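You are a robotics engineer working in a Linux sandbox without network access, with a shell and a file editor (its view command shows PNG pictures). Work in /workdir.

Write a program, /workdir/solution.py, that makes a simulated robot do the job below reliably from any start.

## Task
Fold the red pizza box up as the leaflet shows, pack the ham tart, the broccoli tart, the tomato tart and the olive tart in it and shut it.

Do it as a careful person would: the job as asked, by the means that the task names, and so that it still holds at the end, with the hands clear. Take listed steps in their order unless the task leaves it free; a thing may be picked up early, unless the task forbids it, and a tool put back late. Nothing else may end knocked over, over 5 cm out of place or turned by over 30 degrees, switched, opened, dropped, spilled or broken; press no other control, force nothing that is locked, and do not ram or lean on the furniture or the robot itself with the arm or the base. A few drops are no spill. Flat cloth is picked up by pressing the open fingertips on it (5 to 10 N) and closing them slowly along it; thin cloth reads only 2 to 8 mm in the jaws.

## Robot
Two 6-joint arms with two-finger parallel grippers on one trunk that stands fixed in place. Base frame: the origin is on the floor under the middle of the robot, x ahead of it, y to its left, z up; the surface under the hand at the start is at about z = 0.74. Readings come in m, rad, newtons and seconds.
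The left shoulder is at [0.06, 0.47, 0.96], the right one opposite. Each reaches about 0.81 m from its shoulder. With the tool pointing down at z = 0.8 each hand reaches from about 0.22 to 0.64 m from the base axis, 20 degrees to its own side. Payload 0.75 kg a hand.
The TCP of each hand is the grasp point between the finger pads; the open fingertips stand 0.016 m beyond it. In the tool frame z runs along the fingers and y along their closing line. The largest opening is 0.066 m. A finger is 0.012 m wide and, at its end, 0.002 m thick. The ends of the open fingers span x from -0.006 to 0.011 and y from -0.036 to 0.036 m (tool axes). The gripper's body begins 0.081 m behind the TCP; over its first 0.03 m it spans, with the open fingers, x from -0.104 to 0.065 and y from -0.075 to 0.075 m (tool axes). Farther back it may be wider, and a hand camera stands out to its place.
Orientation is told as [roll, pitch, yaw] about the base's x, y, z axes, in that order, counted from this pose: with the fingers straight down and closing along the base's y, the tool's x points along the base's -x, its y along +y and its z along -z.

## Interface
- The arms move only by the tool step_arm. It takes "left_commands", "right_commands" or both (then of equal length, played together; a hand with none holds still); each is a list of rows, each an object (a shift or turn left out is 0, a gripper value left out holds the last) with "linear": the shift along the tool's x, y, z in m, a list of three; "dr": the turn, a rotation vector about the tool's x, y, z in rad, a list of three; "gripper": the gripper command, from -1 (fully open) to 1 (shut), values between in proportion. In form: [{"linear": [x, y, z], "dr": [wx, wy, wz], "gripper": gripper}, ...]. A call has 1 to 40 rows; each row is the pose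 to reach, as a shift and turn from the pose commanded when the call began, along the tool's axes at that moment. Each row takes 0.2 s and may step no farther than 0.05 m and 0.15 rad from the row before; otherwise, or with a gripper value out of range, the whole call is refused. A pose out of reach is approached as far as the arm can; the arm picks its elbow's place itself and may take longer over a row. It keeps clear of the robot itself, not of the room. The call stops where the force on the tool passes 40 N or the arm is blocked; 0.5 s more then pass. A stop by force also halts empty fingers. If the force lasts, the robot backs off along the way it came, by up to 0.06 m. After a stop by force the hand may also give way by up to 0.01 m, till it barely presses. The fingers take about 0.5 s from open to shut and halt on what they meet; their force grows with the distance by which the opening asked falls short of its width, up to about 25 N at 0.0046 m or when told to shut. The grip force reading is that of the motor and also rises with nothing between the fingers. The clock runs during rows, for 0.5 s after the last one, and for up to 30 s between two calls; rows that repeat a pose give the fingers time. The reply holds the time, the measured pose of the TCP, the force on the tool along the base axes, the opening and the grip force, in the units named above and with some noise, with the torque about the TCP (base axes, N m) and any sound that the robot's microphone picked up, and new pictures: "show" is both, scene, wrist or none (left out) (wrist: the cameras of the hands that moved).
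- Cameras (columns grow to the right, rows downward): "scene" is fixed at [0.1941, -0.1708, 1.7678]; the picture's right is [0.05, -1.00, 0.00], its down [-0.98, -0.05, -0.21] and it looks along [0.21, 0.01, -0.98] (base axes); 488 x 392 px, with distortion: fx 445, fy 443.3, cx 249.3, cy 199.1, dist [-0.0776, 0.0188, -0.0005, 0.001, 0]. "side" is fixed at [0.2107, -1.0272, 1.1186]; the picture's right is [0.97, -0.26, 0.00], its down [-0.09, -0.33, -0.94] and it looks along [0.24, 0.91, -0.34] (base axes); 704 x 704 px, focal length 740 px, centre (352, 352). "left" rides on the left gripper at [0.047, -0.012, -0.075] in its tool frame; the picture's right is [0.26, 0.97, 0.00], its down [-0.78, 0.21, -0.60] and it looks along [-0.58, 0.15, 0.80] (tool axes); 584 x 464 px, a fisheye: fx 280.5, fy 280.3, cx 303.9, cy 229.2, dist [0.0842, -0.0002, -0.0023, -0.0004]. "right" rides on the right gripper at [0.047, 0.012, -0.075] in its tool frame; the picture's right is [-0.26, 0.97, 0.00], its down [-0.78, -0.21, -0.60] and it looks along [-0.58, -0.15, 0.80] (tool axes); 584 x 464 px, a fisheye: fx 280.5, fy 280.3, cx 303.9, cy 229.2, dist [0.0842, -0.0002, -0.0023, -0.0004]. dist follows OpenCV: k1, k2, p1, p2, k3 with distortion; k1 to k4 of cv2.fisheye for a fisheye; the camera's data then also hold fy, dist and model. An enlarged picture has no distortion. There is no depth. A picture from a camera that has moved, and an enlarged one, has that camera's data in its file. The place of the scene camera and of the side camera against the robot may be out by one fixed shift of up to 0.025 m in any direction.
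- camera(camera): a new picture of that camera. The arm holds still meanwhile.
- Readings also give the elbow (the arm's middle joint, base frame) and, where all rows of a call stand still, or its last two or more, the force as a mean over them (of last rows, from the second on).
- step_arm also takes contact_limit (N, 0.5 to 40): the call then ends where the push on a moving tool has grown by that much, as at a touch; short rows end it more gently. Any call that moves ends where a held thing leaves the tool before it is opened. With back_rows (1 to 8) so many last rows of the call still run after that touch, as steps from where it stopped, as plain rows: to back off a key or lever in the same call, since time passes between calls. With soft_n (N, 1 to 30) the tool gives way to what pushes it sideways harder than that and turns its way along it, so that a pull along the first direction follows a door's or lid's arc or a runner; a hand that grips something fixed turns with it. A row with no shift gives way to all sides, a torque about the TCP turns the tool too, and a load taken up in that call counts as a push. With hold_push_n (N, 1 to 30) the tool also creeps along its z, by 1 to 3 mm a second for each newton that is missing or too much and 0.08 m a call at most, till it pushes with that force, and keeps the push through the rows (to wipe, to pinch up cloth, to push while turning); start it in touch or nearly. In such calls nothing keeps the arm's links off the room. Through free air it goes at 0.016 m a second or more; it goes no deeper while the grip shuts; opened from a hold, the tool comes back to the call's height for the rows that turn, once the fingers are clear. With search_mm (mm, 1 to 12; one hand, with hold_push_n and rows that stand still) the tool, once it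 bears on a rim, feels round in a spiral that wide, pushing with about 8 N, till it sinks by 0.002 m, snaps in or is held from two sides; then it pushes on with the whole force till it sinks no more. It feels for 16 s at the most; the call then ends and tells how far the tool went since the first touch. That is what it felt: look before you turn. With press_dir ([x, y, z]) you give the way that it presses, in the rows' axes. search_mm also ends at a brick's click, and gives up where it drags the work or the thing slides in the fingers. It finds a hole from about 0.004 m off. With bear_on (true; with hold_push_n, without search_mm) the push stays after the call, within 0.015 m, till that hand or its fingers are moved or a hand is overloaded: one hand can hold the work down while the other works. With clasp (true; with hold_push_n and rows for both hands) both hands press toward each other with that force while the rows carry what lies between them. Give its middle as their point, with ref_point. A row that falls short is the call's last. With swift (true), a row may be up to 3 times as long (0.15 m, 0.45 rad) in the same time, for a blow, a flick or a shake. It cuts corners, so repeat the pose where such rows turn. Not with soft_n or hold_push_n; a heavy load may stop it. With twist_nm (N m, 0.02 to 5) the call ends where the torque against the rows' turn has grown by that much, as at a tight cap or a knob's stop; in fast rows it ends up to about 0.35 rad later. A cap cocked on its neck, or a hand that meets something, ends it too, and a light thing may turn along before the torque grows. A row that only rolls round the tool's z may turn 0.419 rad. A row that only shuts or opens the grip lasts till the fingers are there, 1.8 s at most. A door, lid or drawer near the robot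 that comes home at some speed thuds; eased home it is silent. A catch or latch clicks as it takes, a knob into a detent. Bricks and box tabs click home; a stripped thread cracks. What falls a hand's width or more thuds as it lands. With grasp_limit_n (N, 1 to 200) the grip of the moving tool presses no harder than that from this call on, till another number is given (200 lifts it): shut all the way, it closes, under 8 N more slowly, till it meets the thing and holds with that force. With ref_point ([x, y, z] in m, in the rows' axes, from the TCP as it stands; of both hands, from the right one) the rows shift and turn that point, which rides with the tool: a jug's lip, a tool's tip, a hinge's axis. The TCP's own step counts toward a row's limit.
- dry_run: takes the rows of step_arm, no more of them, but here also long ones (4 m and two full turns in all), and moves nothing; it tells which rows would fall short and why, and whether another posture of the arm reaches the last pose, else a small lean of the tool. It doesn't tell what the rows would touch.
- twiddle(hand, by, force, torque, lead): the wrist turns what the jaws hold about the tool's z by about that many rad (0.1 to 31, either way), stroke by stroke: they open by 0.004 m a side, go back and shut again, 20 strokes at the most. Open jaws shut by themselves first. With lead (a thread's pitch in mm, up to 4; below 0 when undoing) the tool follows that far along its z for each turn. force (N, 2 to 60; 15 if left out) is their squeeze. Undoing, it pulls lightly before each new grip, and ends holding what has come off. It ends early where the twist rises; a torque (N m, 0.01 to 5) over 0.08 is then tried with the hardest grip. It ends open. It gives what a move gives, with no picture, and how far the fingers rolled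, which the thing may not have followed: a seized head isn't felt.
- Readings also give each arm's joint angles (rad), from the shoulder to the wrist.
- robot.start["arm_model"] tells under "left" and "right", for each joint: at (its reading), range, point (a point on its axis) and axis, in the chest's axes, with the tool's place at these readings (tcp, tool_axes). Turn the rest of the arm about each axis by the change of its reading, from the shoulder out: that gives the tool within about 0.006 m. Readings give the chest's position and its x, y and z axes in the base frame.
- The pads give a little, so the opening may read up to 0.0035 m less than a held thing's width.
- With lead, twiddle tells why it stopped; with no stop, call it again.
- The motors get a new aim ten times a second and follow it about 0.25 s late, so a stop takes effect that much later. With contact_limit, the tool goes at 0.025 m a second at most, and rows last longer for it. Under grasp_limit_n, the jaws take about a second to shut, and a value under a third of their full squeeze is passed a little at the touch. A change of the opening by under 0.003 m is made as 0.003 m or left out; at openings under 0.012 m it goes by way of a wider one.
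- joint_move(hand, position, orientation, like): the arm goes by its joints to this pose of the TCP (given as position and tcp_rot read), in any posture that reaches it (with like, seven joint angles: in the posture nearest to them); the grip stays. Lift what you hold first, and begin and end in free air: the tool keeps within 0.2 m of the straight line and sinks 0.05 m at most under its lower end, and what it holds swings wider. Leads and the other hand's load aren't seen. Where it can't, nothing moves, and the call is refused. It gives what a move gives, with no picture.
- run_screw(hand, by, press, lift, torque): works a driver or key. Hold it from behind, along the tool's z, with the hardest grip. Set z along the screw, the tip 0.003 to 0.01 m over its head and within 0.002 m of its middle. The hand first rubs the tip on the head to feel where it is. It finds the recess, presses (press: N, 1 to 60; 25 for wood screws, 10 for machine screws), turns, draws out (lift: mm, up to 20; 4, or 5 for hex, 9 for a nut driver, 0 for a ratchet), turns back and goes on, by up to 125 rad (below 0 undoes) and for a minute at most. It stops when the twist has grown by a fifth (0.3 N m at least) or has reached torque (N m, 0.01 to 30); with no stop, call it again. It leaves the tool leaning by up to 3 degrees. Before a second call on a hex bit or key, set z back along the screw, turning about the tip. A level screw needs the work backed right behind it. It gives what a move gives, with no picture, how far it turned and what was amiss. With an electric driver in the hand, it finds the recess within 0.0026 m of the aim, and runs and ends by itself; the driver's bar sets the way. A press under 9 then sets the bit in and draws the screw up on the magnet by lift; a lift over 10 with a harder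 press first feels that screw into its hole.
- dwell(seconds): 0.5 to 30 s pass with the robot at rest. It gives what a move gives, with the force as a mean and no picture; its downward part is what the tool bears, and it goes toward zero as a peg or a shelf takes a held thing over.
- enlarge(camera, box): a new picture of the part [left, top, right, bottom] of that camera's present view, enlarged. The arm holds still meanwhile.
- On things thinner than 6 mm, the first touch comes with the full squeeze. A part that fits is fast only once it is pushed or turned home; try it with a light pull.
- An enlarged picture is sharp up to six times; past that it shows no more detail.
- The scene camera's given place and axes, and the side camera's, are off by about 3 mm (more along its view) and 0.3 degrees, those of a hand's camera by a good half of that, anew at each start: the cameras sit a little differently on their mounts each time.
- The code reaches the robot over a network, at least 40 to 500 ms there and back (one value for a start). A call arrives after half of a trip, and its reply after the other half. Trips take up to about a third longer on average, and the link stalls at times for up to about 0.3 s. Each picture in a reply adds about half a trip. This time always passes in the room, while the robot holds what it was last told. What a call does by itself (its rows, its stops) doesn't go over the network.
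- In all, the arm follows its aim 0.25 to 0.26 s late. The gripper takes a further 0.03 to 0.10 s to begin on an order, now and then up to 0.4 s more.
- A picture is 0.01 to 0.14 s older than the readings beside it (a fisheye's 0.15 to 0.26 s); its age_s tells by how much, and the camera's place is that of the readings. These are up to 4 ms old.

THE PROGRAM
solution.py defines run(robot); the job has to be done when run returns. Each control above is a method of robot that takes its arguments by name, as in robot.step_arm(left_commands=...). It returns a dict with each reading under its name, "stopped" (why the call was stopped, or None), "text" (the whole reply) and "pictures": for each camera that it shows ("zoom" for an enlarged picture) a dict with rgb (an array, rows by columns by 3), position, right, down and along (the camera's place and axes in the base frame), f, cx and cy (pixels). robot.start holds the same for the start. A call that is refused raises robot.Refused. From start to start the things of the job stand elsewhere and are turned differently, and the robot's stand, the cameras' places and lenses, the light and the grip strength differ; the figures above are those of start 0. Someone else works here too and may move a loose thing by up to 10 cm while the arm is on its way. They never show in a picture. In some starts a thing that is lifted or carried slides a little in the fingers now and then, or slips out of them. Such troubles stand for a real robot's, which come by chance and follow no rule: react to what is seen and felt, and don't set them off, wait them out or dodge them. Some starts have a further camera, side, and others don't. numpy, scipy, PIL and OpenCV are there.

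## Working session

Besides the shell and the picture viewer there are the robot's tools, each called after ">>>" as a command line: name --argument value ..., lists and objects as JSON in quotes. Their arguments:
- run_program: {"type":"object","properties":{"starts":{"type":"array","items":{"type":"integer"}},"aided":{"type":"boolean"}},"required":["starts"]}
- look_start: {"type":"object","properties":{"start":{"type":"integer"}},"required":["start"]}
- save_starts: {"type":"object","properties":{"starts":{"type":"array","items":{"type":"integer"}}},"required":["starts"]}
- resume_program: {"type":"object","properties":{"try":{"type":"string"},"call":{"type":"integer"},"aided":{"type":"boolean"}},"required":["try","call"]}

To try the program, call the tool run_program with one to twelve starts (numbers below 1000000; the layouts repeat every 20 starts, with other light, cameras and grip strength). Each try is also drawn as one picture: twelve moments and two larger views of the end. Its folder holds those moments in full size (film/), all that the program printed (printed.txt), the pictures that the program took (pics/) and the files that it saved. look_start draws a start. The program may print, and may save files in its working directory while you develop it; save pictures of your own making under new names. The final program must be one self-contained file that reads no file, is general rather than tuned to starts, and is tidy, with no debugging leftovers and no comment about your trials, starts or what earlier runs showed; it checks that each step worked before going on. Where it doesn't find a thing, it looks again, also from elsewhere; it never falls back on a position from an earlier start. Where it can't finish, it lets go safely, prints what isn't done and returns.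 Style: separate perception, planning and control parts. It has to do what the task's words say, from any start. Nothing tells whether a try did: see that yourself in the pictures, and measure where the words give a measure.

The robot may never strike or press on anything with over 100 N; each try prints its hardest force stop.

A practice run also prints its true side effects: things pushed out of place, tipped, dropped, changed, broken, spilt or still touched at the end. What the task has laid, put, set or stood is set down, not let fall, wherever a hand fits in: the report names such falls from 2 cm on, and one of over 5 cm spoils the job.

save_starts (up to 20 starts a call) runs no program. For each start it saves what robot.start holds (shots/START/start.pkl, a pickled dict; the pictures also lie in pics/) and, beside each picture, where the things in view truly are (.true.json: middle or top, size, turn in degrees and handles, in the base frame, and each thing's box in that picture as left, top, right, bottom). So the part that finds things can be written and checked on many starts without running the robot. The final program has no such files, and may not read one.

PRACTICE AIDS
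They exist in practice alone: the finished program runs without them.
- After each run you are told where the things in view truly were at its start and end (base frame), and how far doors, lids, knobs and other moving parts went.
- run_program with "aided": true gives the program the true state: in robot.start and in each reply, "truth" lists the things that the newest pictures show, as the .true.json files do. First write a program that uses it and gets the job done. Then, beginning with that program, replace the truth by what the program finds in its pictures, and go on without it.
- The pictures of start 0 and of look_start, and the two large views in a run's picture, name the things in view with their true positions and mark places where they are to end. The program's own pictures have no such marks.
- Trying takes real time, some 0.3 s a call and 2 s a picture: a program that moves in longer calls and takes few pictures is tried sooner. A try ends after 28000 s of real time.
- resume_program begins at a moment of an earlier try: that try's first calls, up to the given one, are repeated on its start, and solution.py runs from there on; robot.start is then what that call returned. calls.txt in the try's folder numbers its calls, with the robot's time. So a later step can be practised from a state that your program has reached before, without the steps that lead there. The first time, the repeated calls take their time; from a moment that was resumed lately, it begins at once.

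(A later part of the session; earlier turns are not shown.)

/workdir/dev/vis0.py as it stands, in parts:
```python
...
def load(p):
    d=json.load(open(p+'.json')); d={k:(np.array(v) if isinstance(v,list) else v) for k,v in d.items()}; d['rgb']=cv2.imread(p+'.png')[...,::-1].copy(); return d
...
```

```bash
cd /workdir; cat dev/a_geo.py dev/b_ctl.py dev/x_dev.py
```

```text
from dataclasses import dataclass, field, replace

import cv2
import numpy as np
from scipy.ndimage import map_coordinates
from scipy.optimize import least_squares
from scipy.spatial.transform import Rotation

# ---------------------------------------------------------------------------
# Geometry
# ---------------------------------------------------------------------------

MM = 0.001
X, Y, Z = np.eye(3)
rad, deg = np.radians, np.degrees
TOOL_DOWN = np.diag([-1.0, 1.0, -1.0])


def vec(*values):
    return np.array(values, float)


def unit(v):
    return v / np.linalg.norm(v)


def rot(rotvec):
    return Rotation.from_rotvec(rotvec).as_matrix()


def rotvec(matrix):
    return Rotation.from_matrix(matrix).as_rotvec()


def rot_x(a):
    c, s = np.cos(a), np.sin(a)
    return np.array([[1, 0, 0], [0, c, -s], [0, s, c]])


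def rot_y(a):
    c, s = np.cos(a), np.sin(a)
    return np.array([[c, 0, s], [0, 1, 0], [-s, 0, c]])


def rot_z(a):
    c, s = np.cos(a), np.sin(a)
    return np.array([[c, -s, 0], [s, c, 0], [0, 0, 1]])


def wrap(angle):
    return (angle + np.pi) % (2 * np.pi) - np.pi


def tool_axes(along, closing):
    """Tool orientation with the fingers along one direction, closing along another."""
    z = unit(along)
    y = unit(closing - z * (closing @ z))
    return np.stack([np.cross(y, z), y, z], axis=1)


class Kinematics:
    """Joint angles to tool pose and back, for one arm."""

    UPPER, OFFSET, FORE, HAND = 0.3, 0.06, 0.3, 0.2
    LOW = vec(-3.054, -1.815, 0.035, -3.054, -1.8326, -3.054)
    HIGH = vec(3.054, 1.2217, 3.1067, 3.054, 2.199, 3.054)
    FLANGE = np.array([[0, 0, 1], [0, 1, 0], [-1, 0, 0.0]])

    def __init__(self, side):
        left = side == "left"
        self.shoulder = vec(0.06, 0.47 if left else -0.47, 0.96)
        self.sign = vec(-1, 1, 1, -1, 1, -1) if left else np.ones(6)

    def chain(self, q):
        """Tool position and axes, then each joint's axis and a point on it."""
        q = q * self.sign
        waist = rot_z(q[0])
        upper = waist @ rot_y(q[1])
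        fore = upper @ rot_y(q[2] - np.pi / 2)
        rolled = fore @ rot_x(q[3])
        hand = rolled @ rot_y(q[4]) @ rot_x(q[5])
        elbow = self.shoulder + upper @ vec(self.OFFSET, 0, self.UPPER)
        wrist = elbow + fore[:, 0] * self.FORE
        axes = np.array([Z, waist[:, 1], waist[:, 1], fore[:, 0], rolled[:, 1], hand[:, 0]])
        points = np.array([self.shoulder, self.shoulder, elbow, wrist, wrist, wrist])
        return wrist + hand[:, 0] * self.HAND, hand @ self.FLANGE, axes * self.sign[:, None], points

    def forward(self, q):
        return self.chain(q)[:2]

    def inverse(self, p, R):
        """Joint angles with the elbow up and the wrist bent down, or None if too far."""
        w = p - R[:, 2] * self.HAND - self.shoulder
        reach, span = np.hypot(w[0], w[1]), np.linalg.norm(w)
        a, b = np.hypot(self.OFFSET, self.UPPER), self.FORE
        if not 0.1 < span < a + b:
            return None
        bend = np.arctan2(self.OFFSET, self.UPPER)
        q0 = np.arctan2(w[1], w[0])
        q1 = np.arctan2(reach, w[2]) - np.arccos((a * a + span * span - b * b) / (2 * a * span)) - bend
        q2 = np.pi - np.arccos((a * a + b * b - span * span) / (2 * a * b)) + bend
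        m = (rot_z(q0) @ rot_y(q1 + q2 - np.pi / 2)).T @ R @ self.FLANGE.T
        q3 = np.arctan2(m[1, 0], -m[2, 0])
        q4 = np.arccos(np.clip(m[0, 0], -1, 1))
        q5 = np.arctan2(m[0, 1], m[0, 2])
        return vec(q0, q1, q2, q3, q4, q5) * self.sign

    def margin(self, q):
        """How far (rad) a posture is from the joints' ends and from a straight wrist or elbow."""
        if q is None:
            return -1.0
        q = q * self.sign
        return min((q - self.LOW).min(), (self.HIGH - q).min(), q[4] - 0.2, q[2] - 0.35)


# ---------------------------------------------------------------------------
# Control
# ---------------------------------------------------------------------------

OPEN = 0.066


class Failure(Exception):
    """A step of the job could not be done."""


@dataclass
class Way:
    """A true tool pose, with the opening asked and the force and torque to exert there."""

    p: np.ndarray
    R: np.ndarray
    width: float = OPEN
    force: np.ndarray = field(default_factory=lambda: np.zeros(3))
    torque: np.ndarray = field(default_factory=lambda: np.zeros(3))

    def toward(self, other, t):
        def mix(a, b):
            return a + (b - a) * t

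        R = self.R @ rot(rotvec(self.R.T @ other.R) * t)
        return Way(mix(self.p, other.p), R, mix(self.width, other.width),
                   mix(self.force, other.force), mix(self.torque, other.torque))

    def shifted(self, by, **changes):
        return replace(self, p=self.p + by, **changes)


class Arm:
    """Turns true tool poses into commands, allowing for soft, sticky, offset joints."""

    STIFFNESS = vec(165, 245, 420, 50, 115, 15)
    FRICTION = vec(0.7, 4.5, 5.0, 2.5, 2.5, 2.5) * 0.001
    LOAD_FRICTION = vec(0, 28, 0, 0, 0, 0) * 0.001
    SAG = vec(0, 49, 25, 70, 25, 0) * 0.001

    def __init__(self, side, reply):
        self.side = side
        self.kin = Kinematics(side)
        self.offset, self.shift, self.tool = np.zeros(6), np.zeros(3), np.zeros(3)
        self.bias, self.lean = np.zeros(6), np.zeros(6)
        self.read(reply)
        self.goal = Way(*self.pose(), self.width)
        self.restart()

    def read(self, reply):
        side = self.side
        self.read_p = np.array(reply[side + "_position"])
        self.read_R = Rotation.from_euler("xyz", reply[side + "_tcp_rot"]).as_matrix() @ TOOL_DOWN
        self.width = reply[side + "_width"]
        self.grip_force = reply[side + "_grip_force"]
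        self.force = np.array(reply[side + "_contact_force"])
        q = self.kin.inverse(self.read_p, self.read_R)
        self.q = np.delete(reply[side + "_joint angles"], 2) if q is None else q

    def restart(self):
        """Take the measured pose as the commanded one, as the robot does after a stop."""
        self.command = (self.read_p, self.read_R)
        self.goal = Way(*self.pose(), self.goal.width)
        self.lean[:] = 0

    def pose(self, q=None):
        """Where the tool truly is at these (or the present) joint readings."""
        p, R = self.kin.forward((self.q if q is None else q) + self.offset)
        return p + self.shift + R @ self.tool, R

    def joints(self, way):
        q = self.kin.inverse(way.p - self.shift - way.R @ self.tool, way.R)
        return None if q is None else q - self.offset

    def margin(self, ways):
        return min(self.kin.margin(self.joints(way)) for way in ways)

    def aim(self, way):
        """The pose to command so that the tool comes to rest at the way point."""
        q, before = self.joints(way), self.joints(self.goal)
        if q is None:
            raise Failure(f"the {self.side} hand can't reach that far")
        if before is not None:
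            self.lean = np.clip(self.lean + (q - before) / 0.002, -1, 1)
            self.bias *= np.exp(-np.abs(q - before).max() / 0.3)
        self.goal = way
        p, R, axes, points = self.kin.chain(q)
        lever = np.cross(axes, p - 0.1 * R[:, 2] - points)[:, 2]
        friction = self.lean * (self.FRICTION + self.LOAD_FRICTION * np.abs(lever))
        load = (np.cross(axes, p - points) @ way.force + axes @ way.torque) / self.STIFFNESS
        return self.kin.forward(q + self.bias + friction + self.SAG * lever + load)

    def learn_error(self):
        """Fold what is left of the position error into the next commands."""
        error = self.joints(self.goal) - self.q
        off = np.abs(error) > 0.0008
        self.bias = np.clip(self.bias + error * off, -0.03, 0.03)
        self.lean = np.where(off, np.sign(error), self.lean)

    def error(self):
        return np.linalg.norm(self.pose()[0] - self.goal.p)


class Rig:
    """The robot: plays paths on its arms and takes pictures."""

    ROW_SHIFT, ROW_TURN, ROWS = 0.048, 0.145, 40

    def __init__(self, robot):
        self.robot = robot
        self.reply = robot.start
        self.arms = {side: Arm(side, robot.start) for side in ("left", "right")}
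        self.left, self.right = self.arms["left"], self.arms["right"]

    def note(self, reply):
        if "left_position" in reply:
            self.reply = reply
            for arm in self.arms.values():
                arm.read(reply)
        return reply

    def anchor(self, arm):
        """Make the commanded pose known exactly; only in free air."""
        p, R = arm.aim(Way(*arm.pose(), arm.goal.width))
        angles = Rotation.from_matrix(R @ TOOL_DOWN).as_euler("xyz")
        self.note(self.robot.joint_move(hand=arm.side, position=p.tolist(), orientation=angles.tolist()))
        arm.command = (p, R)

    def play(self, paths, speed=0.03, turn=0.1, hold=1, **options):
        """Move arms through their way points (speed in m, turn in rad a row); True unless stopped."""
        rows = {arm: self._rows(arm, ways, speed, turn) for arm, ways in paths.items()}
        count = max(len(r) for r in rows.values()) + hold
        for r in rows.values():
            r += [r[-1]] * (count - len(r))
        for first in range(0, count, self.ROWS):
            calls = {}
            for arm, r in rows.items():
                part, (p0, R0) = r[first:first + self.ROWS], arm.command
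                calls[arm.side + "_commands"] = [
                    {"linear": (R0.T @ (w.p - p0)).tolist(), "dr": rotvec(R0.T @ w.R).tolist(),
                     "gripper": float(np.clip(1 - 2 * w.width / OPEN, -1, 1))} for w in part]
                arm.command = (part[-1].p, part[-1].R)
            if self.note(self.robot.step_arm(**calls, **options))["stopped"]:
                for arm in rows:
                    arm.restart()
                return False
        return True

    def _rows(self, arm, ways, speed, turn):
        def steps(a, b, shift, angle):
            need = max(np.linalg.norm(b.p - a.p) / shift, np.linalg.norm(rotvec(a.R.T @ b.R)) / angle)
            count = max(1, int(np.ceil(need - 1e-6)))
            return [a.toward(b, (i + 1) / count) for i in range(count)]

        rows, last = [], Way(*arm.command, arm.goal.width)
        for way in ways:
            for step in steps(arm.goal, way, speed, turn):
                row = Way(*arm.aim(step), step.width)
                rows += steps(last, row, self.ROW_SHIFT, self.ROW_TURN)
                last = row
        return rows

    def move(self, arm, ways, **options):
        return self.play({arm: ways}, **options)

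    def settle(self, arm, tolerance=0.8 * MM, tries=3):
        """Trim a free hand onto its goal."""
        for _ in range(tries):
            if arm.error() < tolerance:
                break
            arm.learn_error()
            self.move(arm, [arm.goal], hold=2)


import pickle
np.set_printoptions(precision=1, suppress=True, linewidth=160)
CAL0={'right':(np.radians([-0.1222,-0.134,-0.2675,1.2176,-1.2923,5.5237]),vec(-4.79,-2.76,-3.09)/1000,vec(-.6,-.07,-1.54)/1000)}
class Dev(Rig):
    def __init__(s,robot,anchor=True):
        s.truth={}; super().__init__(robot); s.note(robot.start)
        for h,c in CAL0.items(): a=s.arms[h]; a.offset,a.shift,a.tool=c; a.restart()
        if anchor:
            for a in s.arms.values(): s.anchor(a)
    def note(s,r):
        for t in r.get('truth') or []: s.truth[t['name'].replace('red pizza box ','')]=t
        extra=[l for l in r['text'].split('\n') if l and not l.startswith(('time:','left_','right_','chest','right joints','left joints','stops so far'))]
        if extra and 'pictures' not in r or r.get('stopped') or any('sound' in l or 'short' in l for l in extra): print('   !!',str(extra)[:200])
        return super().note(r)
    def zoom(s,P,half,c='side'):
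        cam=SIDE if c=='side' else SCENE
        q=np.array(P)-cam['position']; z=q@cam['along']; x=cam['f']*(q@cam['right'])/z+cam['cx']; y=cam['f']*(q@cam['down'])/z+cam['cy']
        H,W=cam['hw']; a=half*cam['f']/z; b=a*H/W
        return s.note(s.robot.enlarge(camera=c,box=[int(max(0,x-a)),int(max(0,y-b)),int(min(W,x+a)),int(min(H,y+b))]))['pictures']['zoom']
    def pic(s,c): return s.note(s.robot.camera(camera=c))['pictures'][c]
    def angles(s): return ' '.join(f"{''.join(w[0] for w in n.split()) if ' ' in n else n}={t['now']:.0f}" for n,t in s.truth.items() if 'now' in t and abs(t['now'])>0.7)
    def box(s):
        t=s.truth['red pizza box']; c=np.array(t['centre']); c[2]=0.74; return c,rot_z(rad(t['yaw']+180))
    def ang(s,n): return s.truth.get(n,{'now':0})['now']
SIDE=dict(position=vec(0.2107,-1.0272,1.1186),right=vec(.97,-.26,0),down=vec(-.09,-.33,-.94),along=vec(.24,.91,-.34),f=740,cx=352,cy=352,hw=(704,704))
SCENE=dict(position=vec(0.1941,-0.1708,1.7678),right=vec(.05,-1,0),down=vec(-.98,-.05,-.21),along=vec(.21,.01,-.98),f=445,cx=249,cy=199,hw=(392,488))
CREASE={'left side':((86.5,0),(1,0),53.2),'right side':((-86.5,0),(-1,0),53.2),
 'left back ear':((110,-88.3),(0,-1),60),'right back ear':((-110,-88.3),(0,-1),60),
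 'left front ear':((110,88.3),(0,1),60),'right front ear':((-110,88.3),(0,1),60),
 'left lid wing':((82,-245),(1,0),44.5),'right lid wing':((-82,-245),(-1,0),44.5),
 'lid flap':((0,-317.5),(0,-1),44),'inner wall':((0,144.7),(0,1),57.9),'front wall':((0,91.6),(0,1),53),'back wall':((0,-91.6),(0,-1),53)}
class Plane:
    """2D work in the plane across a crease: n outward, z up, mm; roll>0 leans the hand inward"""
    def __init__(s,b,arm,name,at=None,sg=None,test=((-8,5,0),(-8,5,45))):
        s.b=b; s.a=arm; s.name=name; c,Rb=b.box(); P,n,s.L=CREASE[name]; s.P=P=at or P
        s.o=c+Rb@vec(*P,0)/1000; s.n=Rb@vec(*n,0); s.t=np.cross(s.n,Z); s.F=np.stack([s.t,s.n,Z],1)
        sc={}
        for s.sg in (1,-1): sc[s.sg]=min(3.05-abs(q[5]) if (q:=arm.joints(s.f1(*t,60))) is not None else -9 for t in test)
        s.sg=sg or max(sc,key=sc.get)
    def R(s,roll):
        r=rad(roll); return tool_axes(s.n*np.sin(r)-Z*np.cos(r),s.sg*(s.n*np.cos(r)+Z*np.sin(r)))
    def at(s,k,d,z,roll,w,wc=None,F=(0,0),M=0,t=0):
        R=s.R(roll); off=R@vec(.002,k*s.sg*w/2000,.016); f=s.n*F[0]+Z*F[1]
        return Way(s.o+s.F@vec(t,d,z)/1000-off,R,(w if wc is None else wc)/1000,f,np.cross(off,f)+M*s.t)
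    def f1(s,*a,**k): return s.at(-1,*a,**k)
    def f2(s,*a,**k): return s.at(1,*a,**k)
    def mid(s,*a,**k): return s.at(0,*a,**k)
    def rep(s,tag,pic=0):
        b=s.b
        if pic: b.zoom(s.o+vec(0,0,.025),pic)
        p,R=s.a.pose(); w=s.a.width; T=[s.F.T@(p+R@vec(.002,k*s.sg*w/2,.016)-s.o)*1000 for k in (-1,1)]
        F=s.F.T@s.a.force; c,Rb=b.box(); sl=s.F.T@(c+Rb@vec(*s.P,0)/1000-s.o)*1000; z=s.F.T@R[:,2]
        print(f"{tag:7s} t{T[0][0]:.0f} f1 {T[0][1]:.1f},{T[0][2]:.1f} f2 {T[1][1]:.1f},{T[1][2]:.1f} r{deg(np.arctan2(z[1],-z[2])):.0f} w{w*1000:.1f} g{s.a.grip_force:.0f} F{F[1]:.0f},{F[2]:.0f} sl{sl[0]:.0f},{sl[1]:.0f} z{b.truth['red pizza box']['centre'][2]*1000-741:.0f} |",b.angles() if tag in('up','end') else b.ang(s.name))
```

```bash
cd /workdir; cat dev/e5.py; echo ------; cat dev/e10.py; echo -----; cat dev/vis0.py; echo ----; cat tmp/t2.py
```

```text
def run(robot):
    b=Dev(robot); a=b.right; name='left back ear'; N=(0,-14)
    def approach(P,d,r0):
        b.move(a,[P.f1(d,70,r0,66)]); b.move(a,[P.f1(d,12,r0,66)],speed=.012); P.rep('near'); b.settle(a); P.rep('trim')
        b.move(a,[P.f1(d,3.3,r0,66),P.f1(d,3.3,r0,66,F=N)],speed=.003,hold=2); P.rep('press')
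    def leave(P,d,roll):
        b.move(a,[replace(a.goal,width=OPEN,force=0*Z,torque=0*Z).shifted(P.F@vec(0,0,.006))],speed=.003,hold=2)
        b.move(a,[P.f1(d,15,roll,66),P.f1(d,40,roll/2,66),P.f1(d,80,0,66)],speed=.012); P.rep('up',.08)
    P=Plane(b,a,name); approach(P,4,-3)
    b.move(a,[P.f1(4,3.3,-3,56,0,F=N)],speed=.002,hold=3,grasp_limit_n=10); P.rep('close')
    d=5
    b.move(a,[P.f1(d,4,48,55,0,F=N)],speed=.006,turn=.06); P.rep('roll'); leave(P,d,48)
    for top in (45,45,45):
        P=Plane(b,a,name); th=b.ang(name); e=60*np.cos(rad(th)); d=min(-8,e+5-66) if e<53 else e+4-66
        d=max(d,-10); print('== again',th,d); approach(P,d,0); w=max(e-d,5)
        b.move(a,[P.f1(d,3.3,0,(66+w)/2,F=N),P.f1(d,3.3,0,w,0,F=N)],speed=.002,hold=3,grasp_limit_n=10); P.rep('close')
        for roll in (15,30,top):
            b.move(a,[P.f1(d,3.8,roll,a.width*1000,0,F=N)],speed=.006,turn=.06); P.rep(f'roll{roll}',.08*(roll==top))
        leave(P,d,top)
------
def tipway(P,d,z,roll,w,wc=None,F=(0,0),t=0):
    # d,z: the outer edge of finger 1's tip
    r=rad(roll); return P.f1(d+1.6*np.cos(r),z+1.6*np.sin(r),roll,w,wc,F=F,t=t)
def where(P):
    p,R=P.a.pose(); w=P.a.width*1000; T=P.F.T@(p+R@vec(.002,-P.sg*(w/2000+.0016),.016)-P.o)*1000; z=P.F.T@R[:,2]
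    return T[0],T[1],T[2],deg(np.arctan2(z[1],-z[2])),w
def pinch(b,a,name,at,Pz,lat,g,rolls,gap=3,turn=.02):
    b.zoom(Plane(b,a,name,at=at).o,.15)
    P=Plane(b,a,name,at=at); th=b.ang(name); print('==',name,Pz,lat,g,P.sg,th)
    L=P.L*np.cos(rad(th)); d=max(L+gap-66,-20)-1.6; r0=-3; N=(0,-Pz); w=L-d-1.6-1.5
    b.move(a,[a.goal.shifted(Z*.03),tipway(P,d,90,r0,66)]); b.move(a,[tipway(P,d,12,r0,66)],speed=.012); b.settle(a)
    b.move(a,[tipway(P,d,3.5,r0,66),tipway(P,d,3.5,r0,66,F=N)],speed=.003,hold=1); P.rep('press')
    t,d,z,r,_=where(P)
    b.move(a,[tipway(P,d,z,r0,w,0,F=N,t=t)]*5,speed=.002,hold=0,grasp_limit_n=g); P.rep('close'); N=(-lat,-Pz)
    for roll in rolls:
        t,d,z,r,w0=where(P); ways=[tipway(P,d,z,r,w0,0,F=N,t=t)]*(roll==rolls[0])
        span=lambda r:-(d+1.6)*np.cos(rad(r))+np.sqrt(P.L**2-((d+1.6)*np.sin(rad(r))-P.L*np.sin(rad(th)))**2)
        ways.append(tipway(P,d,z,roll,w0+span(roll)-span(r),0,F=N,t=t))
        b.move(a,ways,speed=.006,turn=turn,hold=0); P.rep(f'roll{roll}')
        if a.width*1000<w0-5: break
    t,d,z,roll,w=where(P)
    b.move(a,[tipway(P,d,z+1,roll,w,0),tipway(P,d,z+4,roll,w)]+[tipway(P,d,z+5,roll,x) for x in np.linspace(w,66,4)[1:]]+[tipway(P,d,15,roll,66),tipway(P,d,60,0,66)],speed=.006,hold=0); P.rep('up')
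def run(robot):
    b=Dev(robot); a=b.right
    for name,at,Pz,lat,g in [('lid flap',None,20,6,8),('right lid wing',None,20,6,8),('left side',(86.5,-10),20,6,8),('inner wall',None,20,6,8)]:
        pinch(b,a,name,at,Pz,lat,g,(2,6,9,12,15,18,22,27))
-----
import json, numpy as np, cv2
from scipy.spatial.transform import Rotation as Rot
from scipy.optimize import least_squares
from scipy.ndimage import map_coordinates
def load(p):
    d=json.load(open(p+'.json')); d={k:(np.array(v) if isinstance(v,list) else v) for k,v in d.items()}; d['rgb']=cv2.imread(p+'.png')[...,::-1].copy(); return d
def campose(c):
    R=np.stack([c['right'],c['down'],c['along']],1); U,_,Vt=np.linalg.svd(R); return np.array(c['position']),U@Vt
def pix(c,q):
    x,y,z=q[...,0],q[...,1],q[...,2]
    m=c.get('model'); fy=c.get('fy',c['f'])
    if m=='fisheye':
        r=np.hypot(x,y)+1e-12; t=np.arctan2(r,z); k=c['dist']; t2=t*t
        s=t*(1+t2*(k[0]+t2*(k[1]+t2*(k[2]+t2*k[3]))))/r; x,y=x*s,y*s
    else:
        x,y=x/z,y/z
        if m=='radial':
            k1,k2,p1,p2,k3=c['dist']; r2=x*x+y*y; s=1+r2*(k1+r2*(k2+r2*k3))
            x,y=x*s+2*p1*x*y+p2*(r2+2*x*x),y*s+p1*(r2+2*y*y)+2*p2*x*y
    return np.stack([c['f']*x+c['cx'],fy*y+c['cy']],-1)
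HALF=np.array([(0,202.6),(32.2,202.6),(33,205.5),(64.5,205.5),(65.3,202.6),(81.2,202.6),(84.4,151.5),(84.4,148.3),(127.9,148.3),(137.8,128.1),(137.8,88.3),(139.7,88.3),(139.7,-88.3),(137.8,-88.3),(137.8,-128.1),(127.9,-148.3),(90.1,-148.3),(82,-148.3),(82,-151),(91,-152.5),(103,-160),(115,-177),(126.5,-200),(126.5,-293),(82,-310),(82,-317.3),(76,-317.3),(65.5,-361.5),(0,-361.5)])/1000
def samples(step=0.005):
    P=[];N=[]
    for sg in (1,-1):
        for a,b in zip(HALF[:-1],HALF[1:]):
            L=np.linalg.norm(b-a)
            if L<0.012: continue
            t=(b-a)/L; n=np.array([-t[1],t[0]])
            for s in np.arange(0.004,L-0.003,step):
                p=a+t*s; P.append([sg*p[0],p[1],0]); N.append([sg*n[0],n[1],0])
    return np.array(P),np.array(N)
def redness(rgb):
    L=np.log(cv2.GaussianBlur(rgb.astype(np.float32),(0,0),0.7)+8)
    return L[...,0]-2*L[...,1]+L[...,2]
def fit(c,p,R,ranges=(40,25,12,6,4,3),draw=None):
    """p,R: camera in box frame (z=0 mid card)"""
    red=redness(c['rgb']); lum=cv2.GaussianBlur(c['rgb'][...,0].astype(np.float32),(0,0),1)
    P,N=samples(); H,W=red.shape
    for rg in ranges:
        P[:,2]=np.where(((p-P)*N).sum(1)>0,0.0015,0.0015)
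        a=pix(c,(P-p)@R); T=np.stack([-N[:,1],N[:,0],N[:,2]],1)
        t=pix(c,(P+T*1e-3-p)@R)-a; n=np.stack([t[:,1],-t[:,0]],1); n/=np.linalg.norm(n,axis=1,keepdims=True)
        n*=np.sign(((pix(c,(P+N*1e-3-p)@R)-a)*n).sum(1))[:,None]
        s=np.arange(-rg-3,rg+3.01,0.5); X=a[:,None]+n[:,None]*s[None,:,None]
        v=map_coordinates(red,[X[...,1],X[...,0]],order=1,cval=np.nan); l=map_coordinates(lum,[X[...,1],X[...,0]],order=1,cval=0)
        g=np.zeros_like(v); g[:,6:-6]=(v[:,3:-9]+v[:,4:-8]+v[:,5:-7]-v[:,7:-5]-v[:,8:-4]-v[:,9:-3])/3; 
        okk=np.zeros(v.shape,bool); okk[:,6:-6]=(l[:,12:]>0.6*l[:,:-12])&(v[:,:-12]>0.45)
        g=np.where(okk&np.isfinite(g),g,0); i=g.argmax(1); j=np.arange(len(P)); ok=g[j,i]>0.2
        i=np.clip(i,1,len(s)-2); den=g[j,i-1]-2*g[j,i]+g[j,i+1]; off=np.where(den<0,0.5*(g[j,i-1]-g[j,i+1])/np.minimum(den,-1e-9),0)
        m=a+n*(s[i]+0.5*off)[:,None]
        def res(x): return ((pix(c,(P[ok]-p-x[:3])@(Rot.from_rotvec(x[3:]).as_matrix()@R))-m[ok])*n[ok]).sum(1)
        o=least_squares(res,np.zeros(6),loss='cauchy',f_scale=max(0.5,rg/6),x_scale=[.001]*3+[.005]*3)
        p=p+o.x[:3]; R=Rot.from_rotvec(o.x[3:]).as_matrix()@R
    r=res(np.zeros(6)); J=o.jac; cov=np.linalg.pinv(J.T@J)
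    if draw:
        im=cv2.resize(c['rgb'][...,::-1],None,fx=2,fy=2)
        for q in pix(c,(P-p)@R): cv2.circle(im,(int(q[0]*2+1),int(q[1]*2+1)),1,(0,255,0),-1)
        cv2.imwrite(draw,im)
    return p,R,ok.sum(),np.median(abs(r)),np.sqrt(np.diag(cov))
----
import sys; sys.path.insert(0,'dev')
from lib0 import *; from vis0 import *; from kin0 import *
import glob
run='runs/003_start0'
log=pickle.load(open(run+'/log.pkl','rb'))
Ls=[L for L in log if 'right_position' in L]
def res(g): 
    return np.concatenate([np.r_[fk(h,q6(L[h+'_joint angles']),g)[0]-L[h+'_position']] for L in Ls for h in SH])
o=least_squares(res,GEO); print(o.x,np.std(o.fun),np.std(res(GEO)))
print(np.degrees(np.abs([logr(fk(h,q6(L[h+'_joint angles']))[1]@rpy(L[h+'_tcp_rot']).T) for L in Ls for h in SH]).max(0)))
print(max(abs(ik(h,np.array(L[h+'_position']),rpy(L[h+'_tcp_rot']))-q6(L[h+'_joint angles'])).max() for L in Ls for h in SH))
c0=A(0.3762,-0.220,0.7413); Rb=rz(D(8.7)); data=[]
for kk,f in enumerate(sorted(glob.glob(run+'/pics/*_right.png'))[:31]):
    c=load(f[:-4]); pc,Rc=campose(c); L=log[kk]
    p,R,n,med,sd=fit(c,Rb.T@(pc-c0),Rb.T@Rc)
    if sd[:3].max()>0.003: continue
    pm,Rm=np.array(L['right_position']),rpy(L['right_tcp_rot'])
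    data.append((q6(L['right_joint angles']),pm,Rm,Rm.T@(pc-pm),Rm.T@Rc,c0+Rb@p,Rb@R))
print(data[0][3],data[5][3])
def mk(mode):
  def res(x):
    out=[]
    for q,pm,Rm,tc,Rt,p,R in data:
        p0,R0=fk('right',q); p1,R1=fk('right',q+x[:6]); 
        pt=pm+(p1-p0)*(mode!='rot')+x[12:15]*(mode in('base','both'))+R1@x[6:9]
        Rr=R1@R0.T@Rm
        out.append(np.r_[(pt+Rr@tc-p)*1000,np.degrees(logr(Rr@Rt@rv(x[9:12])@R.T))*3])
    return np.r_[np.concatenate(out),x[:6],x[6:9]*100,x[9:12]*100,x[12:15]*10]
  return res
for mode in ['joint','rot','base']:
    o=least_squares(mk(mode),np.zeros(15),x_scale=0.01); r=o.fun[:-15].reshape(-1,6)
    print(mode,np.degrees(o.x[:6]),o.x[6:9]*1000,np.degrees(o.x[9:12]),o.x[12:]*1000,'rms',r.std(0))
print(np.round(r,1))
```

View /workdir/start0/pics/000_side.png

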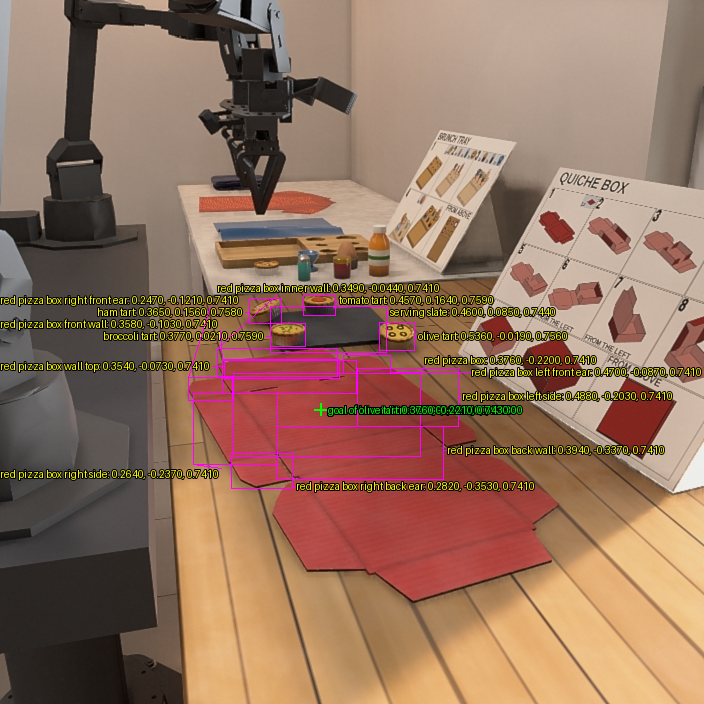

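View /workdir/tmp/scenes0.png

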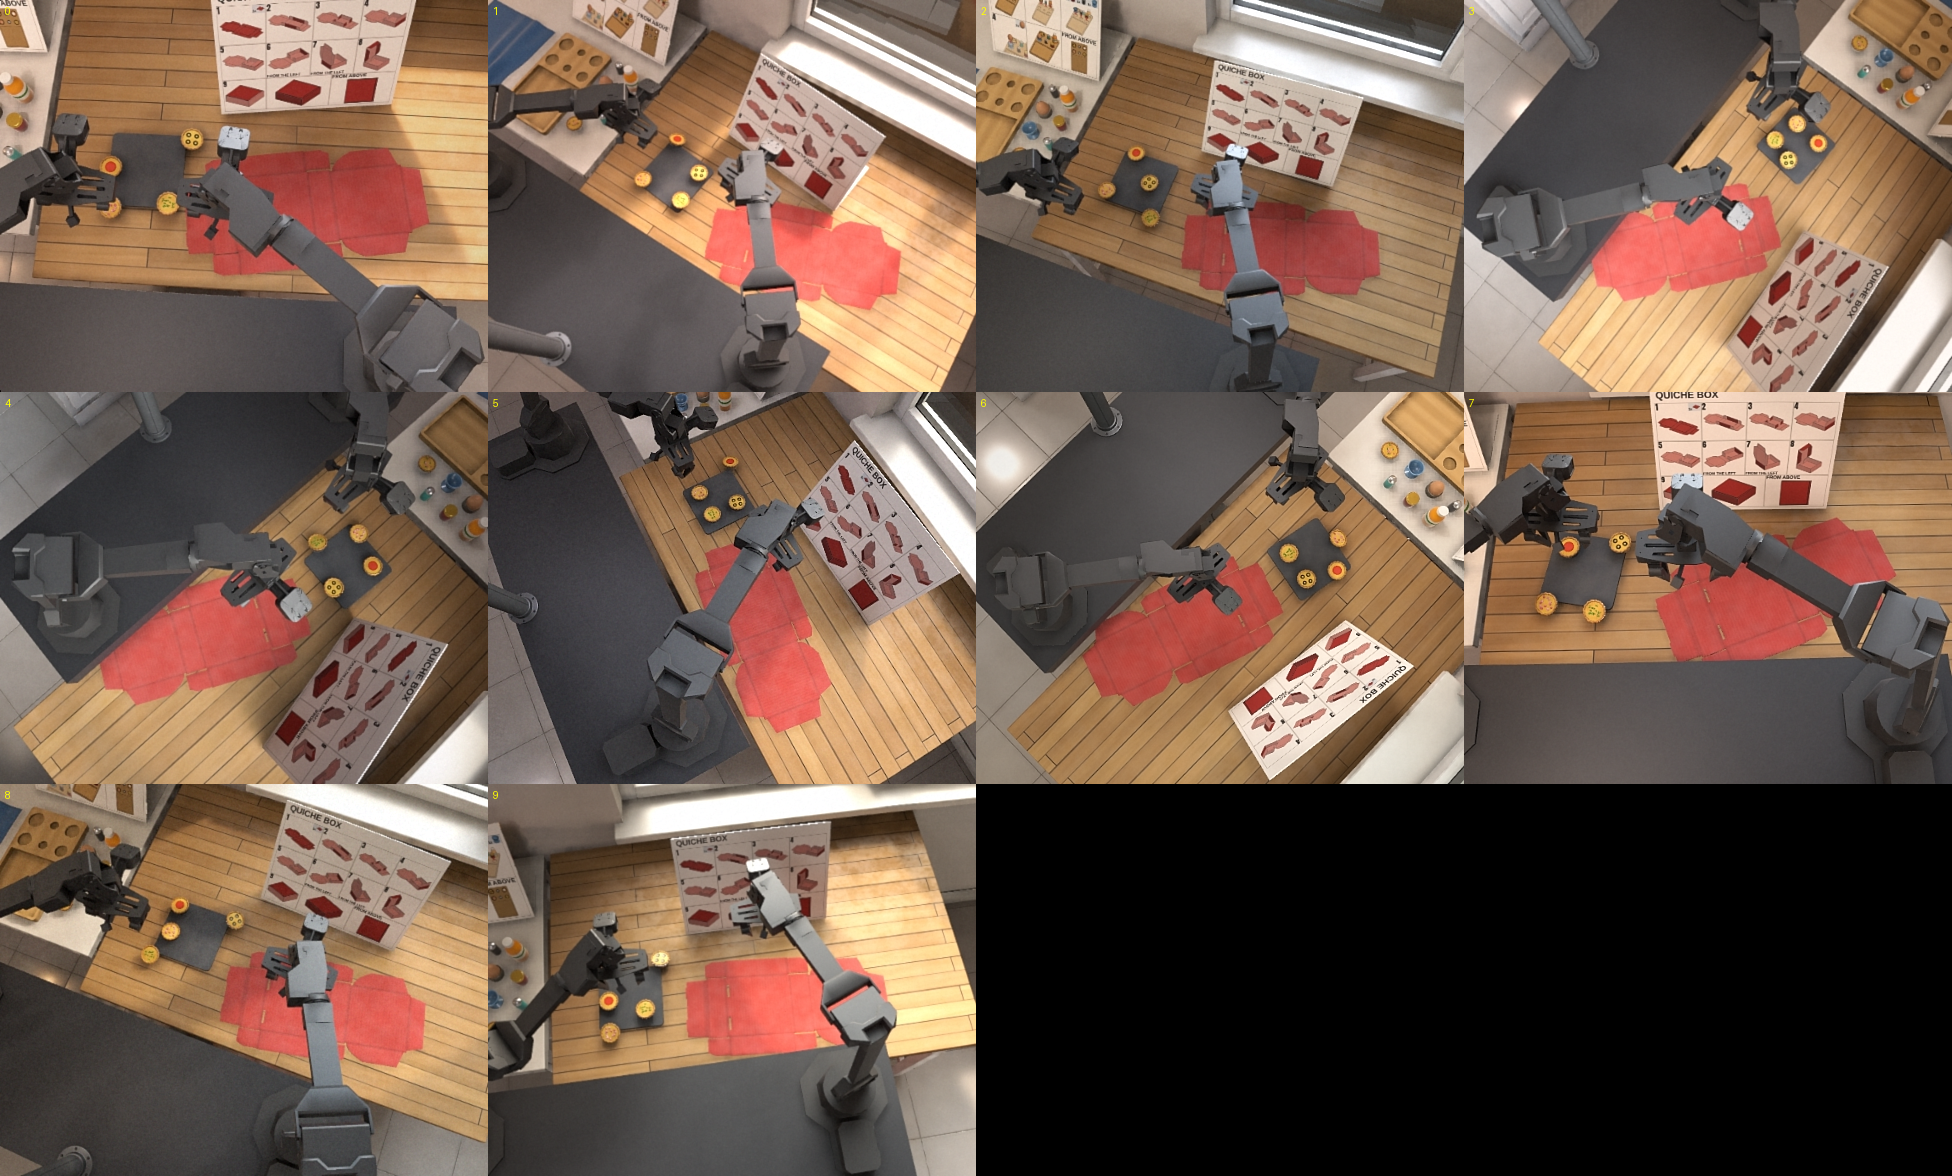

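```bash
cd /workdir; cat tmp/lay.py | head -50; python3 - <<'E'
import json,glob
d=json.load(open('shots/0/pics/'+sorted(f.split('/')[-1] for f in glob.glob('shots/0/pics/*scene.true.json'))[0]))
for t in (d if isinstance(d,list) else d.get('things',d)): print(t)
E
```

```text
import json,glob,numpy as np,cv2,sys
sys.path.insert(0,'dev')
from vis0 import HALF
W=np.full((4*330,5*400,3),255,np.uint8)
for s in range(20):
    T={}
    for f in glob.glob(f'shots/{s}/pics/*.true.json'):
        d=json.load(open(f)); d=d if isinstance(d,list) else d.get('things',d)
        for t in d: T[t['name']]=t
    if s==0: print(T.keys()); print(T.get('box leaflet')); print(T.get('serving slate'))
    im=np.full((330,400,3),255,np.uint8)
    px=lambda P:np.stack([200-(np.array(P)[...,1]+.2)*330,320-np.array(P)[...,0]*330],-1).round().astype(np.int32)
    def R(a): a=np.radians(a); return np.array([[np.cos(a),-np.sin(a)],[np.sin(a),np.cos(a)]])
    b=T['red pizza box']; O=np.vstack([HALF,HALF[::-1]*[-1,1]])@R(b['yaw']+180).T+b['centre'][:2]
    cv2.fillPoly(im,[px(O)],(80,80,220)); cv2.polylines(im,[px(np.array([[1,1],[1,-1],[-1,-1],[-1,1]])*.088@R(b['yaw']).T+b['centre'][:2])],True,(0,0,0))
    for n,t in T.items():
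        if 'pizza' in n or 'centre' not in t: continue
        c=np.array(t['centre'][:2]); sz=np.array(t['size'][:2])/2
        if n.endswith('tart') : cv2.circle(im,tuple(int(x) for x in px(c)),9,(0,200,220),2)
        else: cv2.polylines(im,[px(np.array([[1,1],[1,-1],[-1,-1],[-1,1]])*sz@R(t.get('yaw',0)).T+c)],True,(90,90,90))
    cv2.line(im,tuple(int(x) for x in px([.19,.5])),tuple(int(x) for x in px([.19,-.9])),(0,0,0))
    cv2.circle(im,tuple(int(x) for x in px([.06,.47])),int(.526*330+.07*330),(0,160,0),1); cv2.circle(im,tuple(int(x) for x in px([.06,.47])),int(.75*330),(0,160,0),1)
    cv2.circle(im,tuple(int(x) for x in px([.06,-.47])),int(.596*330),(200,0,0),1); cv2.circle(im,tuple(int(x) for x in px([.06,-.47])),3,(200,0,0),2)
    cv2.putText(im,str(s),(5,20),0,.6,(0,0,0),2); cv2.rectangle(im,(0,0),(399,329),(0,0,0))
    W[s//5*330:s//5*330+330,s%5*400:s%5*400+400]=im
cv2.imwrite('tmp/a.png',W)
{'name': 'red pizza box', 'centre': [0.376, -0.22, 0.741], 'size': [0.173, 0.183, 0.003], 'yaw': -171.0, 'tilt': 0, 'foot_top_z': [0.74, 0.743], 'box': [237, 171, 316, 253]}
{'name': 'ham tart', 'centre': [0.365, 0.156, 0.758], 'size': [0.054, 0.054, 0.022], 'yaw': 80.0, 'tilt': 21, 'foot_top_z': [0.736, 0.779], 'box': [99, 197, 121, 218]}
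{'name': 'red pizza box inside', 'top': [0.376, -0.221, 0.743], 'size': [0.146, 0.146], 'yaw': -171.0}
{'name': 'broccoli tart', 'centre': [0.377, 0.021, 0.759], 'size': [0.054, 0.054, 0.022], 'yaw': 151.0, 'tilt': 0, 'foot_top_z': [0.748, 0.77], 'box': [157, 191, 180, 215]}
{'name': 'tomato tart', 'centre': [0.457, 0.164, 0.759], 'size': [0.054, 0.054, 0.022], 'yaw': 106.0, 'tilt': 0, 'foot_top_z': [0.748, 0.77], 'box': [99, 156, 122, 177]}
{'name': 'olive tart', 'centre': [0.536, -0.019, 0.756], 'size': [0.054, 0.054, 0.022], 'yaw': -139.0, 'tilt': 14, 'foot_top_z': [0.736, 0.775], 'box': [180, 128, 203, 151]}
{'name': 'red pizza box front wall', 'centre': [0.358, -0.103, 0.741], 'moves': 'turns', 'axis': [0.99, 0.15, 0.0], 'pivot': [0.362, -0.129, 0.741], 'now': -0.0, 'shut_open': [90.0, 0.0], 'box': [211, 218, 237, 255]}
{'name': 'red pizza box wall top', 'centre': [0.354, -0.073, 0.741], 'moves': 'turns', 'axis': [0.99, 0.15, 0.0], 'pivot': [0.354, -0.077, 0.741], 'now': -0.0, 'shut_open': [90.0, 0.0], 'box': [208, 216, 214, 253]}
{'name': 'red pizza box right front ear', 'centre': [0.247, -0.121, 0.741], 'handles': [[0.248, -0.097, 0.741]], 'moves': 'turns', 'axis': [0.99, 0.15, 0.0], 'pivot': [0.25, -0.15, 0.741], 'now': -0.0, 'shut_open': [90.0, 0.0], 'box': [213, 253, 241, 276]}
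{'name': 'red pizza box inner wall', 'centre': [0.349, -0.044, 0.741], 'handles': [[0.347, -0.026, 0.741]], 'moves': 'turns', 'axis': [0.99, 0.15, 0.0], 'pivot': [0.353, -0.07, 0.741], 'now': -0.0, 'shut_open': [90.0, 0.0], 'box': [185, 185, 211, 254]}
{'name': 'red pizza box right side', 'centre': [0.264, -0.237, 0.741], 'moves': 'turns', 'axis': [-0.15, 0.99, 0.0], 'pivot': [0.291, -0.233, 0.741], 'now': 0.0, 'shut_open': [90.0, 0.0], 'box': [238, 248, 300, 275]}
{'name': 'serving slate', 'centre': [0.46, 0.085, 0.744], 'size': [0.18, 0.18, 0.008], 'yaw': -90.0, 'tilt': 0, 'foot_top_z': [0.74, 0.748], 'box': [111, 132, 186, 208]}
{'name': 'red pizza box left front ear', 'centre': [0.47, -0.087, 0.741], 'handles': [[0.456, -0.066, 0.741]], 'moves': 'turns', 'axis': [0.99, 0.15, 0.0], 'pivot': [0.475, -0.115, 0.741], 'now': -0.0, 'shut_open': [90.0, 0.0], 'box': [205, 159, 221, 173]}
{'name': 'red pizza box left side', 'centre': [0.488, -0.203, 0.741], 'moves': 'turns', 'axis': [0.15, -0.99, 0.0], 'pivot': [0.462, -0.207, 0.741], 'now': 0.0, 'shut_open': [90.0, 0.0], 'box': [238, 151, 306, 178]}
{'name': 'red pizza box back wall', 'centre': [0.394, -0.337, 0.741], 'moves': 'turns', 'axis': [-0.99, -0.15, 0.0], 'pivot': [0.39, -0.31, 0.741], 'now': -0.0, 'shut_open': [90.0, 0.0], 'box': [307, 169, 339, 243]}
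{'name': 'red pizza box right back ear', 'centre': [0.282, -0.353, 0.741], 'handles': [[0.29, -0.375, 0.741]], 'moves': 'turns', 'axis': [-0.99, -0.15, 0.0], 'pivot': [0.277, -0.324, 0.741], 'now': 0.0, 'shut_open': [90.0, 0.0], 'box': [326, 243, 343, 258]}
```

```bash
cd /workdir; python3 tmp/lay.py | cut -c1-400
```

```text
dict_keys(['red pizza box', 'ham tart', 'red pizza box inside', 'broccoli tart', 'tomato tart', 'olive tart', 'red pizza box front wall', 'red pizza box wall top', 'red pizza box right front ear', 'red pizza box inner wall', 'red pizza box right side', 'serving slate', 'red pizza box left front ear', 'red pizza box left side', 'red pizza box back wall', 'red pizza box right back ear'])
None
{'name': 'serving slate', 'centre': [0.46, 0.085, 0.744], 'size': [0.18, 0.18, 0.008], 'yaw': -90.0, 'tilt': 0, 'foot_top_z': [0.74, 0.748], 'box': [154, 95, 313, 240]}
```

View /workdir/tmp/a.png

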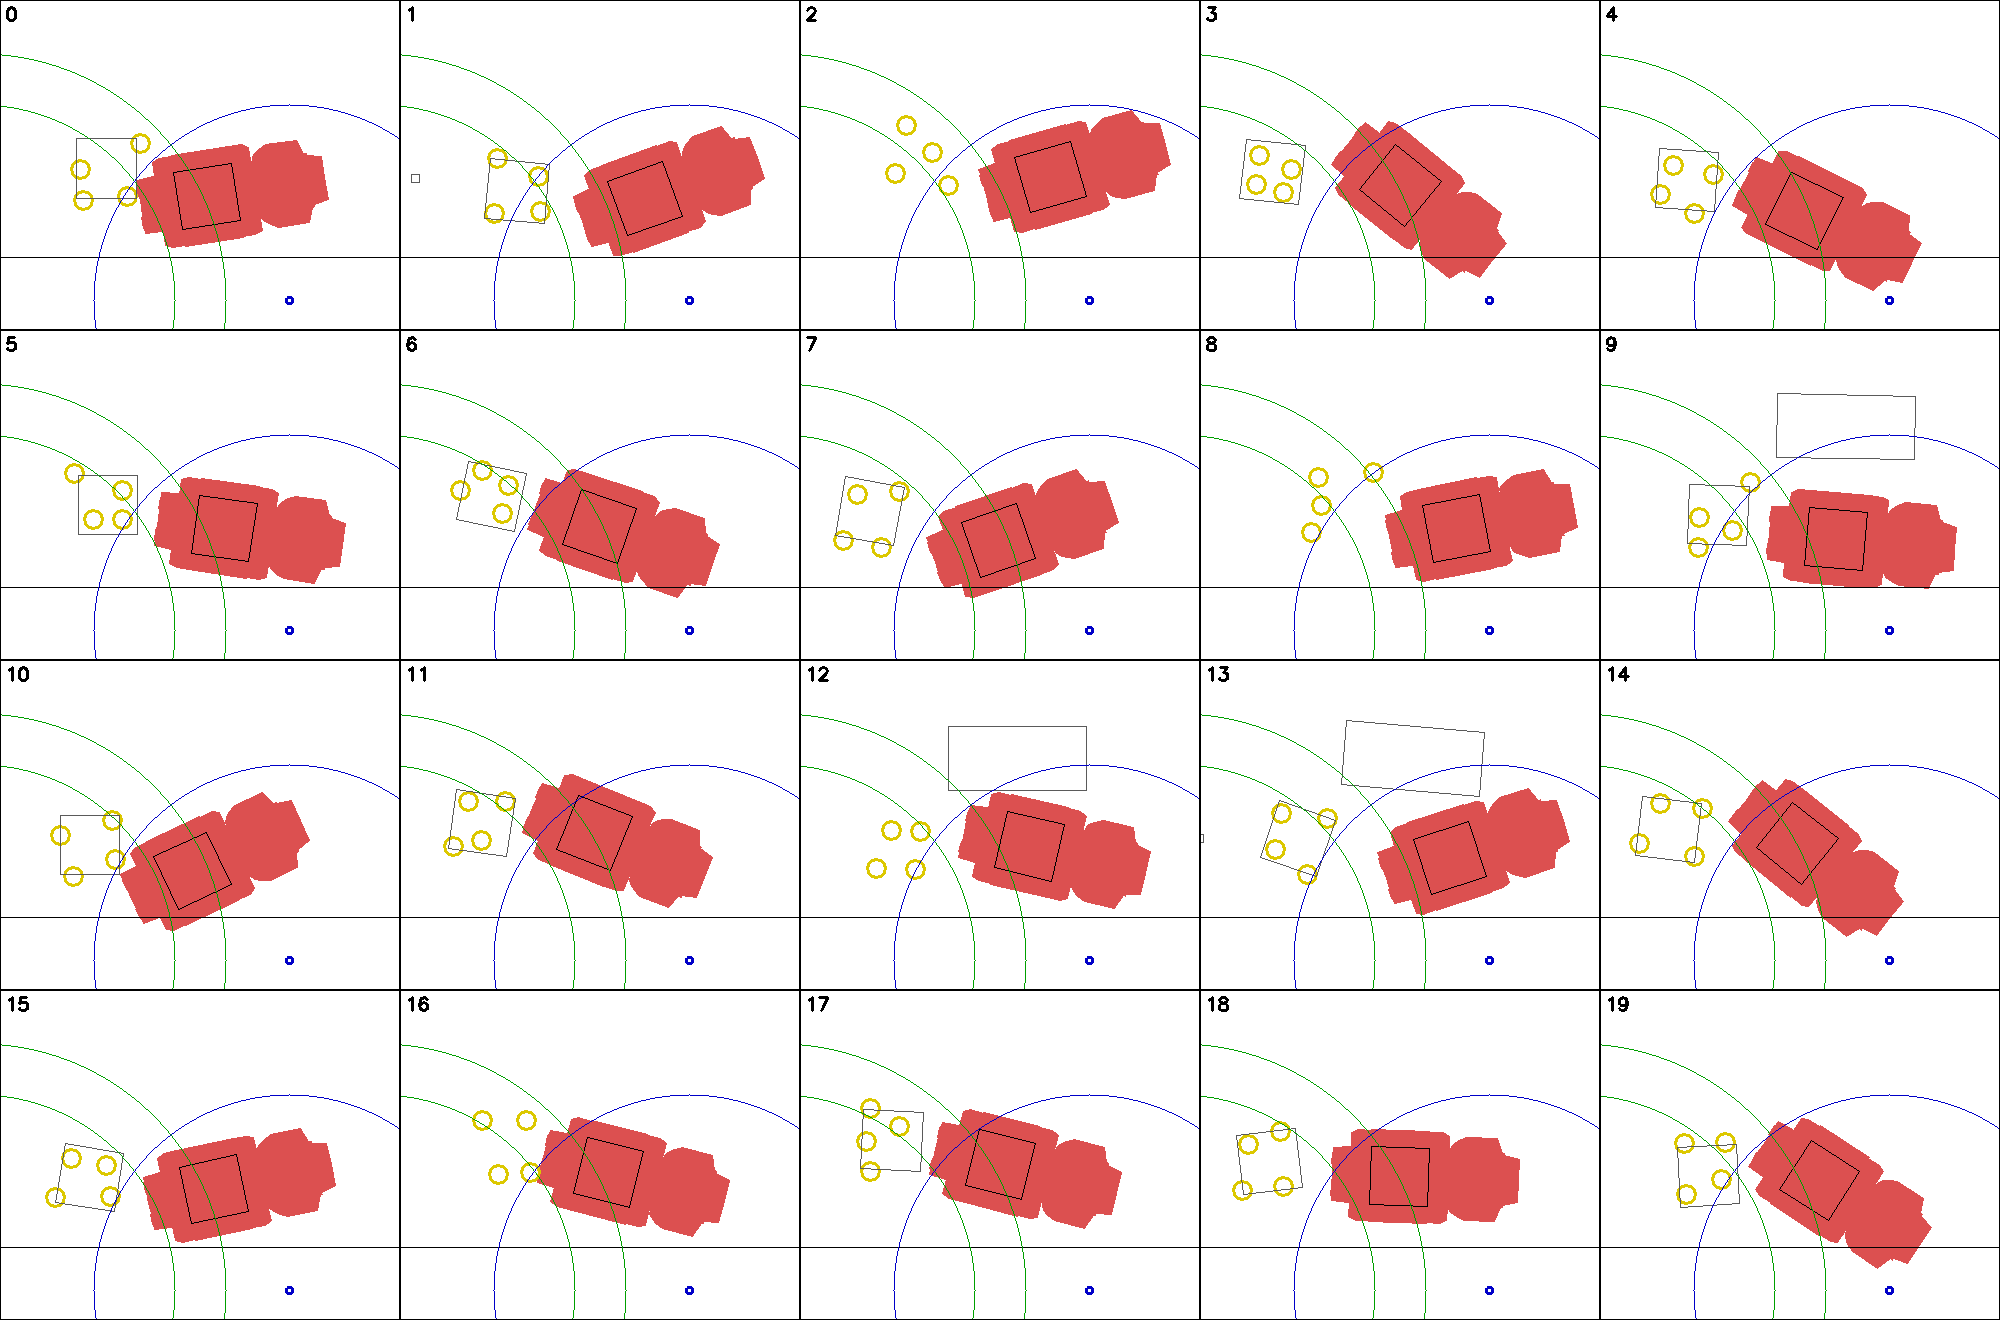

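```bash
cd /workdir; cat dev/mont.py; ls runs/021_start0/pics | head -30; ls runs/020_start0/pics | head; python3 dev/mont.py 3 520 runs/020_start0/pics/*zoom.png 2>&1 | tail -1
```

```text
import sys
from PIL import Image,ImageDraw
def mont(files,cols,w,out='tmp/a.png'):
    ims=[Image.open(f).convert('RGB') for f in files]
    ims=[im.resize((w,int(im.height*w/im.width)),Image.LANCZOS) for im in ims]
    h=max(im.height for im in ims); rows=(len(ims)+cols-1)//cols
    W=Image.new('RGB',(cols*w,rows*h))
    for i,(f,im) in enumerate(zip(files,ims)):
        ImageDraw.Draw(im).text((3,3),f.split('/')[-1][:-4],fill=(255,255,0)); W.paste(im,((i%cols)*w,(i//cols)*h))
    W.save(out)
if __name__=='__main__': mont(sys.argv[3:],int(sys.argv[1]),int(sys.argv[2]))
070_zoom.json
070_zoom.png
073_zoom.json
073_zoom.png
083_zoom.json
083_zoom.png
087_zoom.json
087_zoom.png
092_zoom.json
092_zoom.png
096_zoom.json
096_zoom.png
110_zoom.json
110_zoom.png
114_zoom.json
114_zoom.png
128_zoom.json
128_zoom.png
131_zoom.json
131_zoom.png
000_left.json
000_left.png
000_right.json
000_right.png
000_scene.json
000_scene.png
000_side.json
000_side.png
016_zoom.json
016_zoom.png
```

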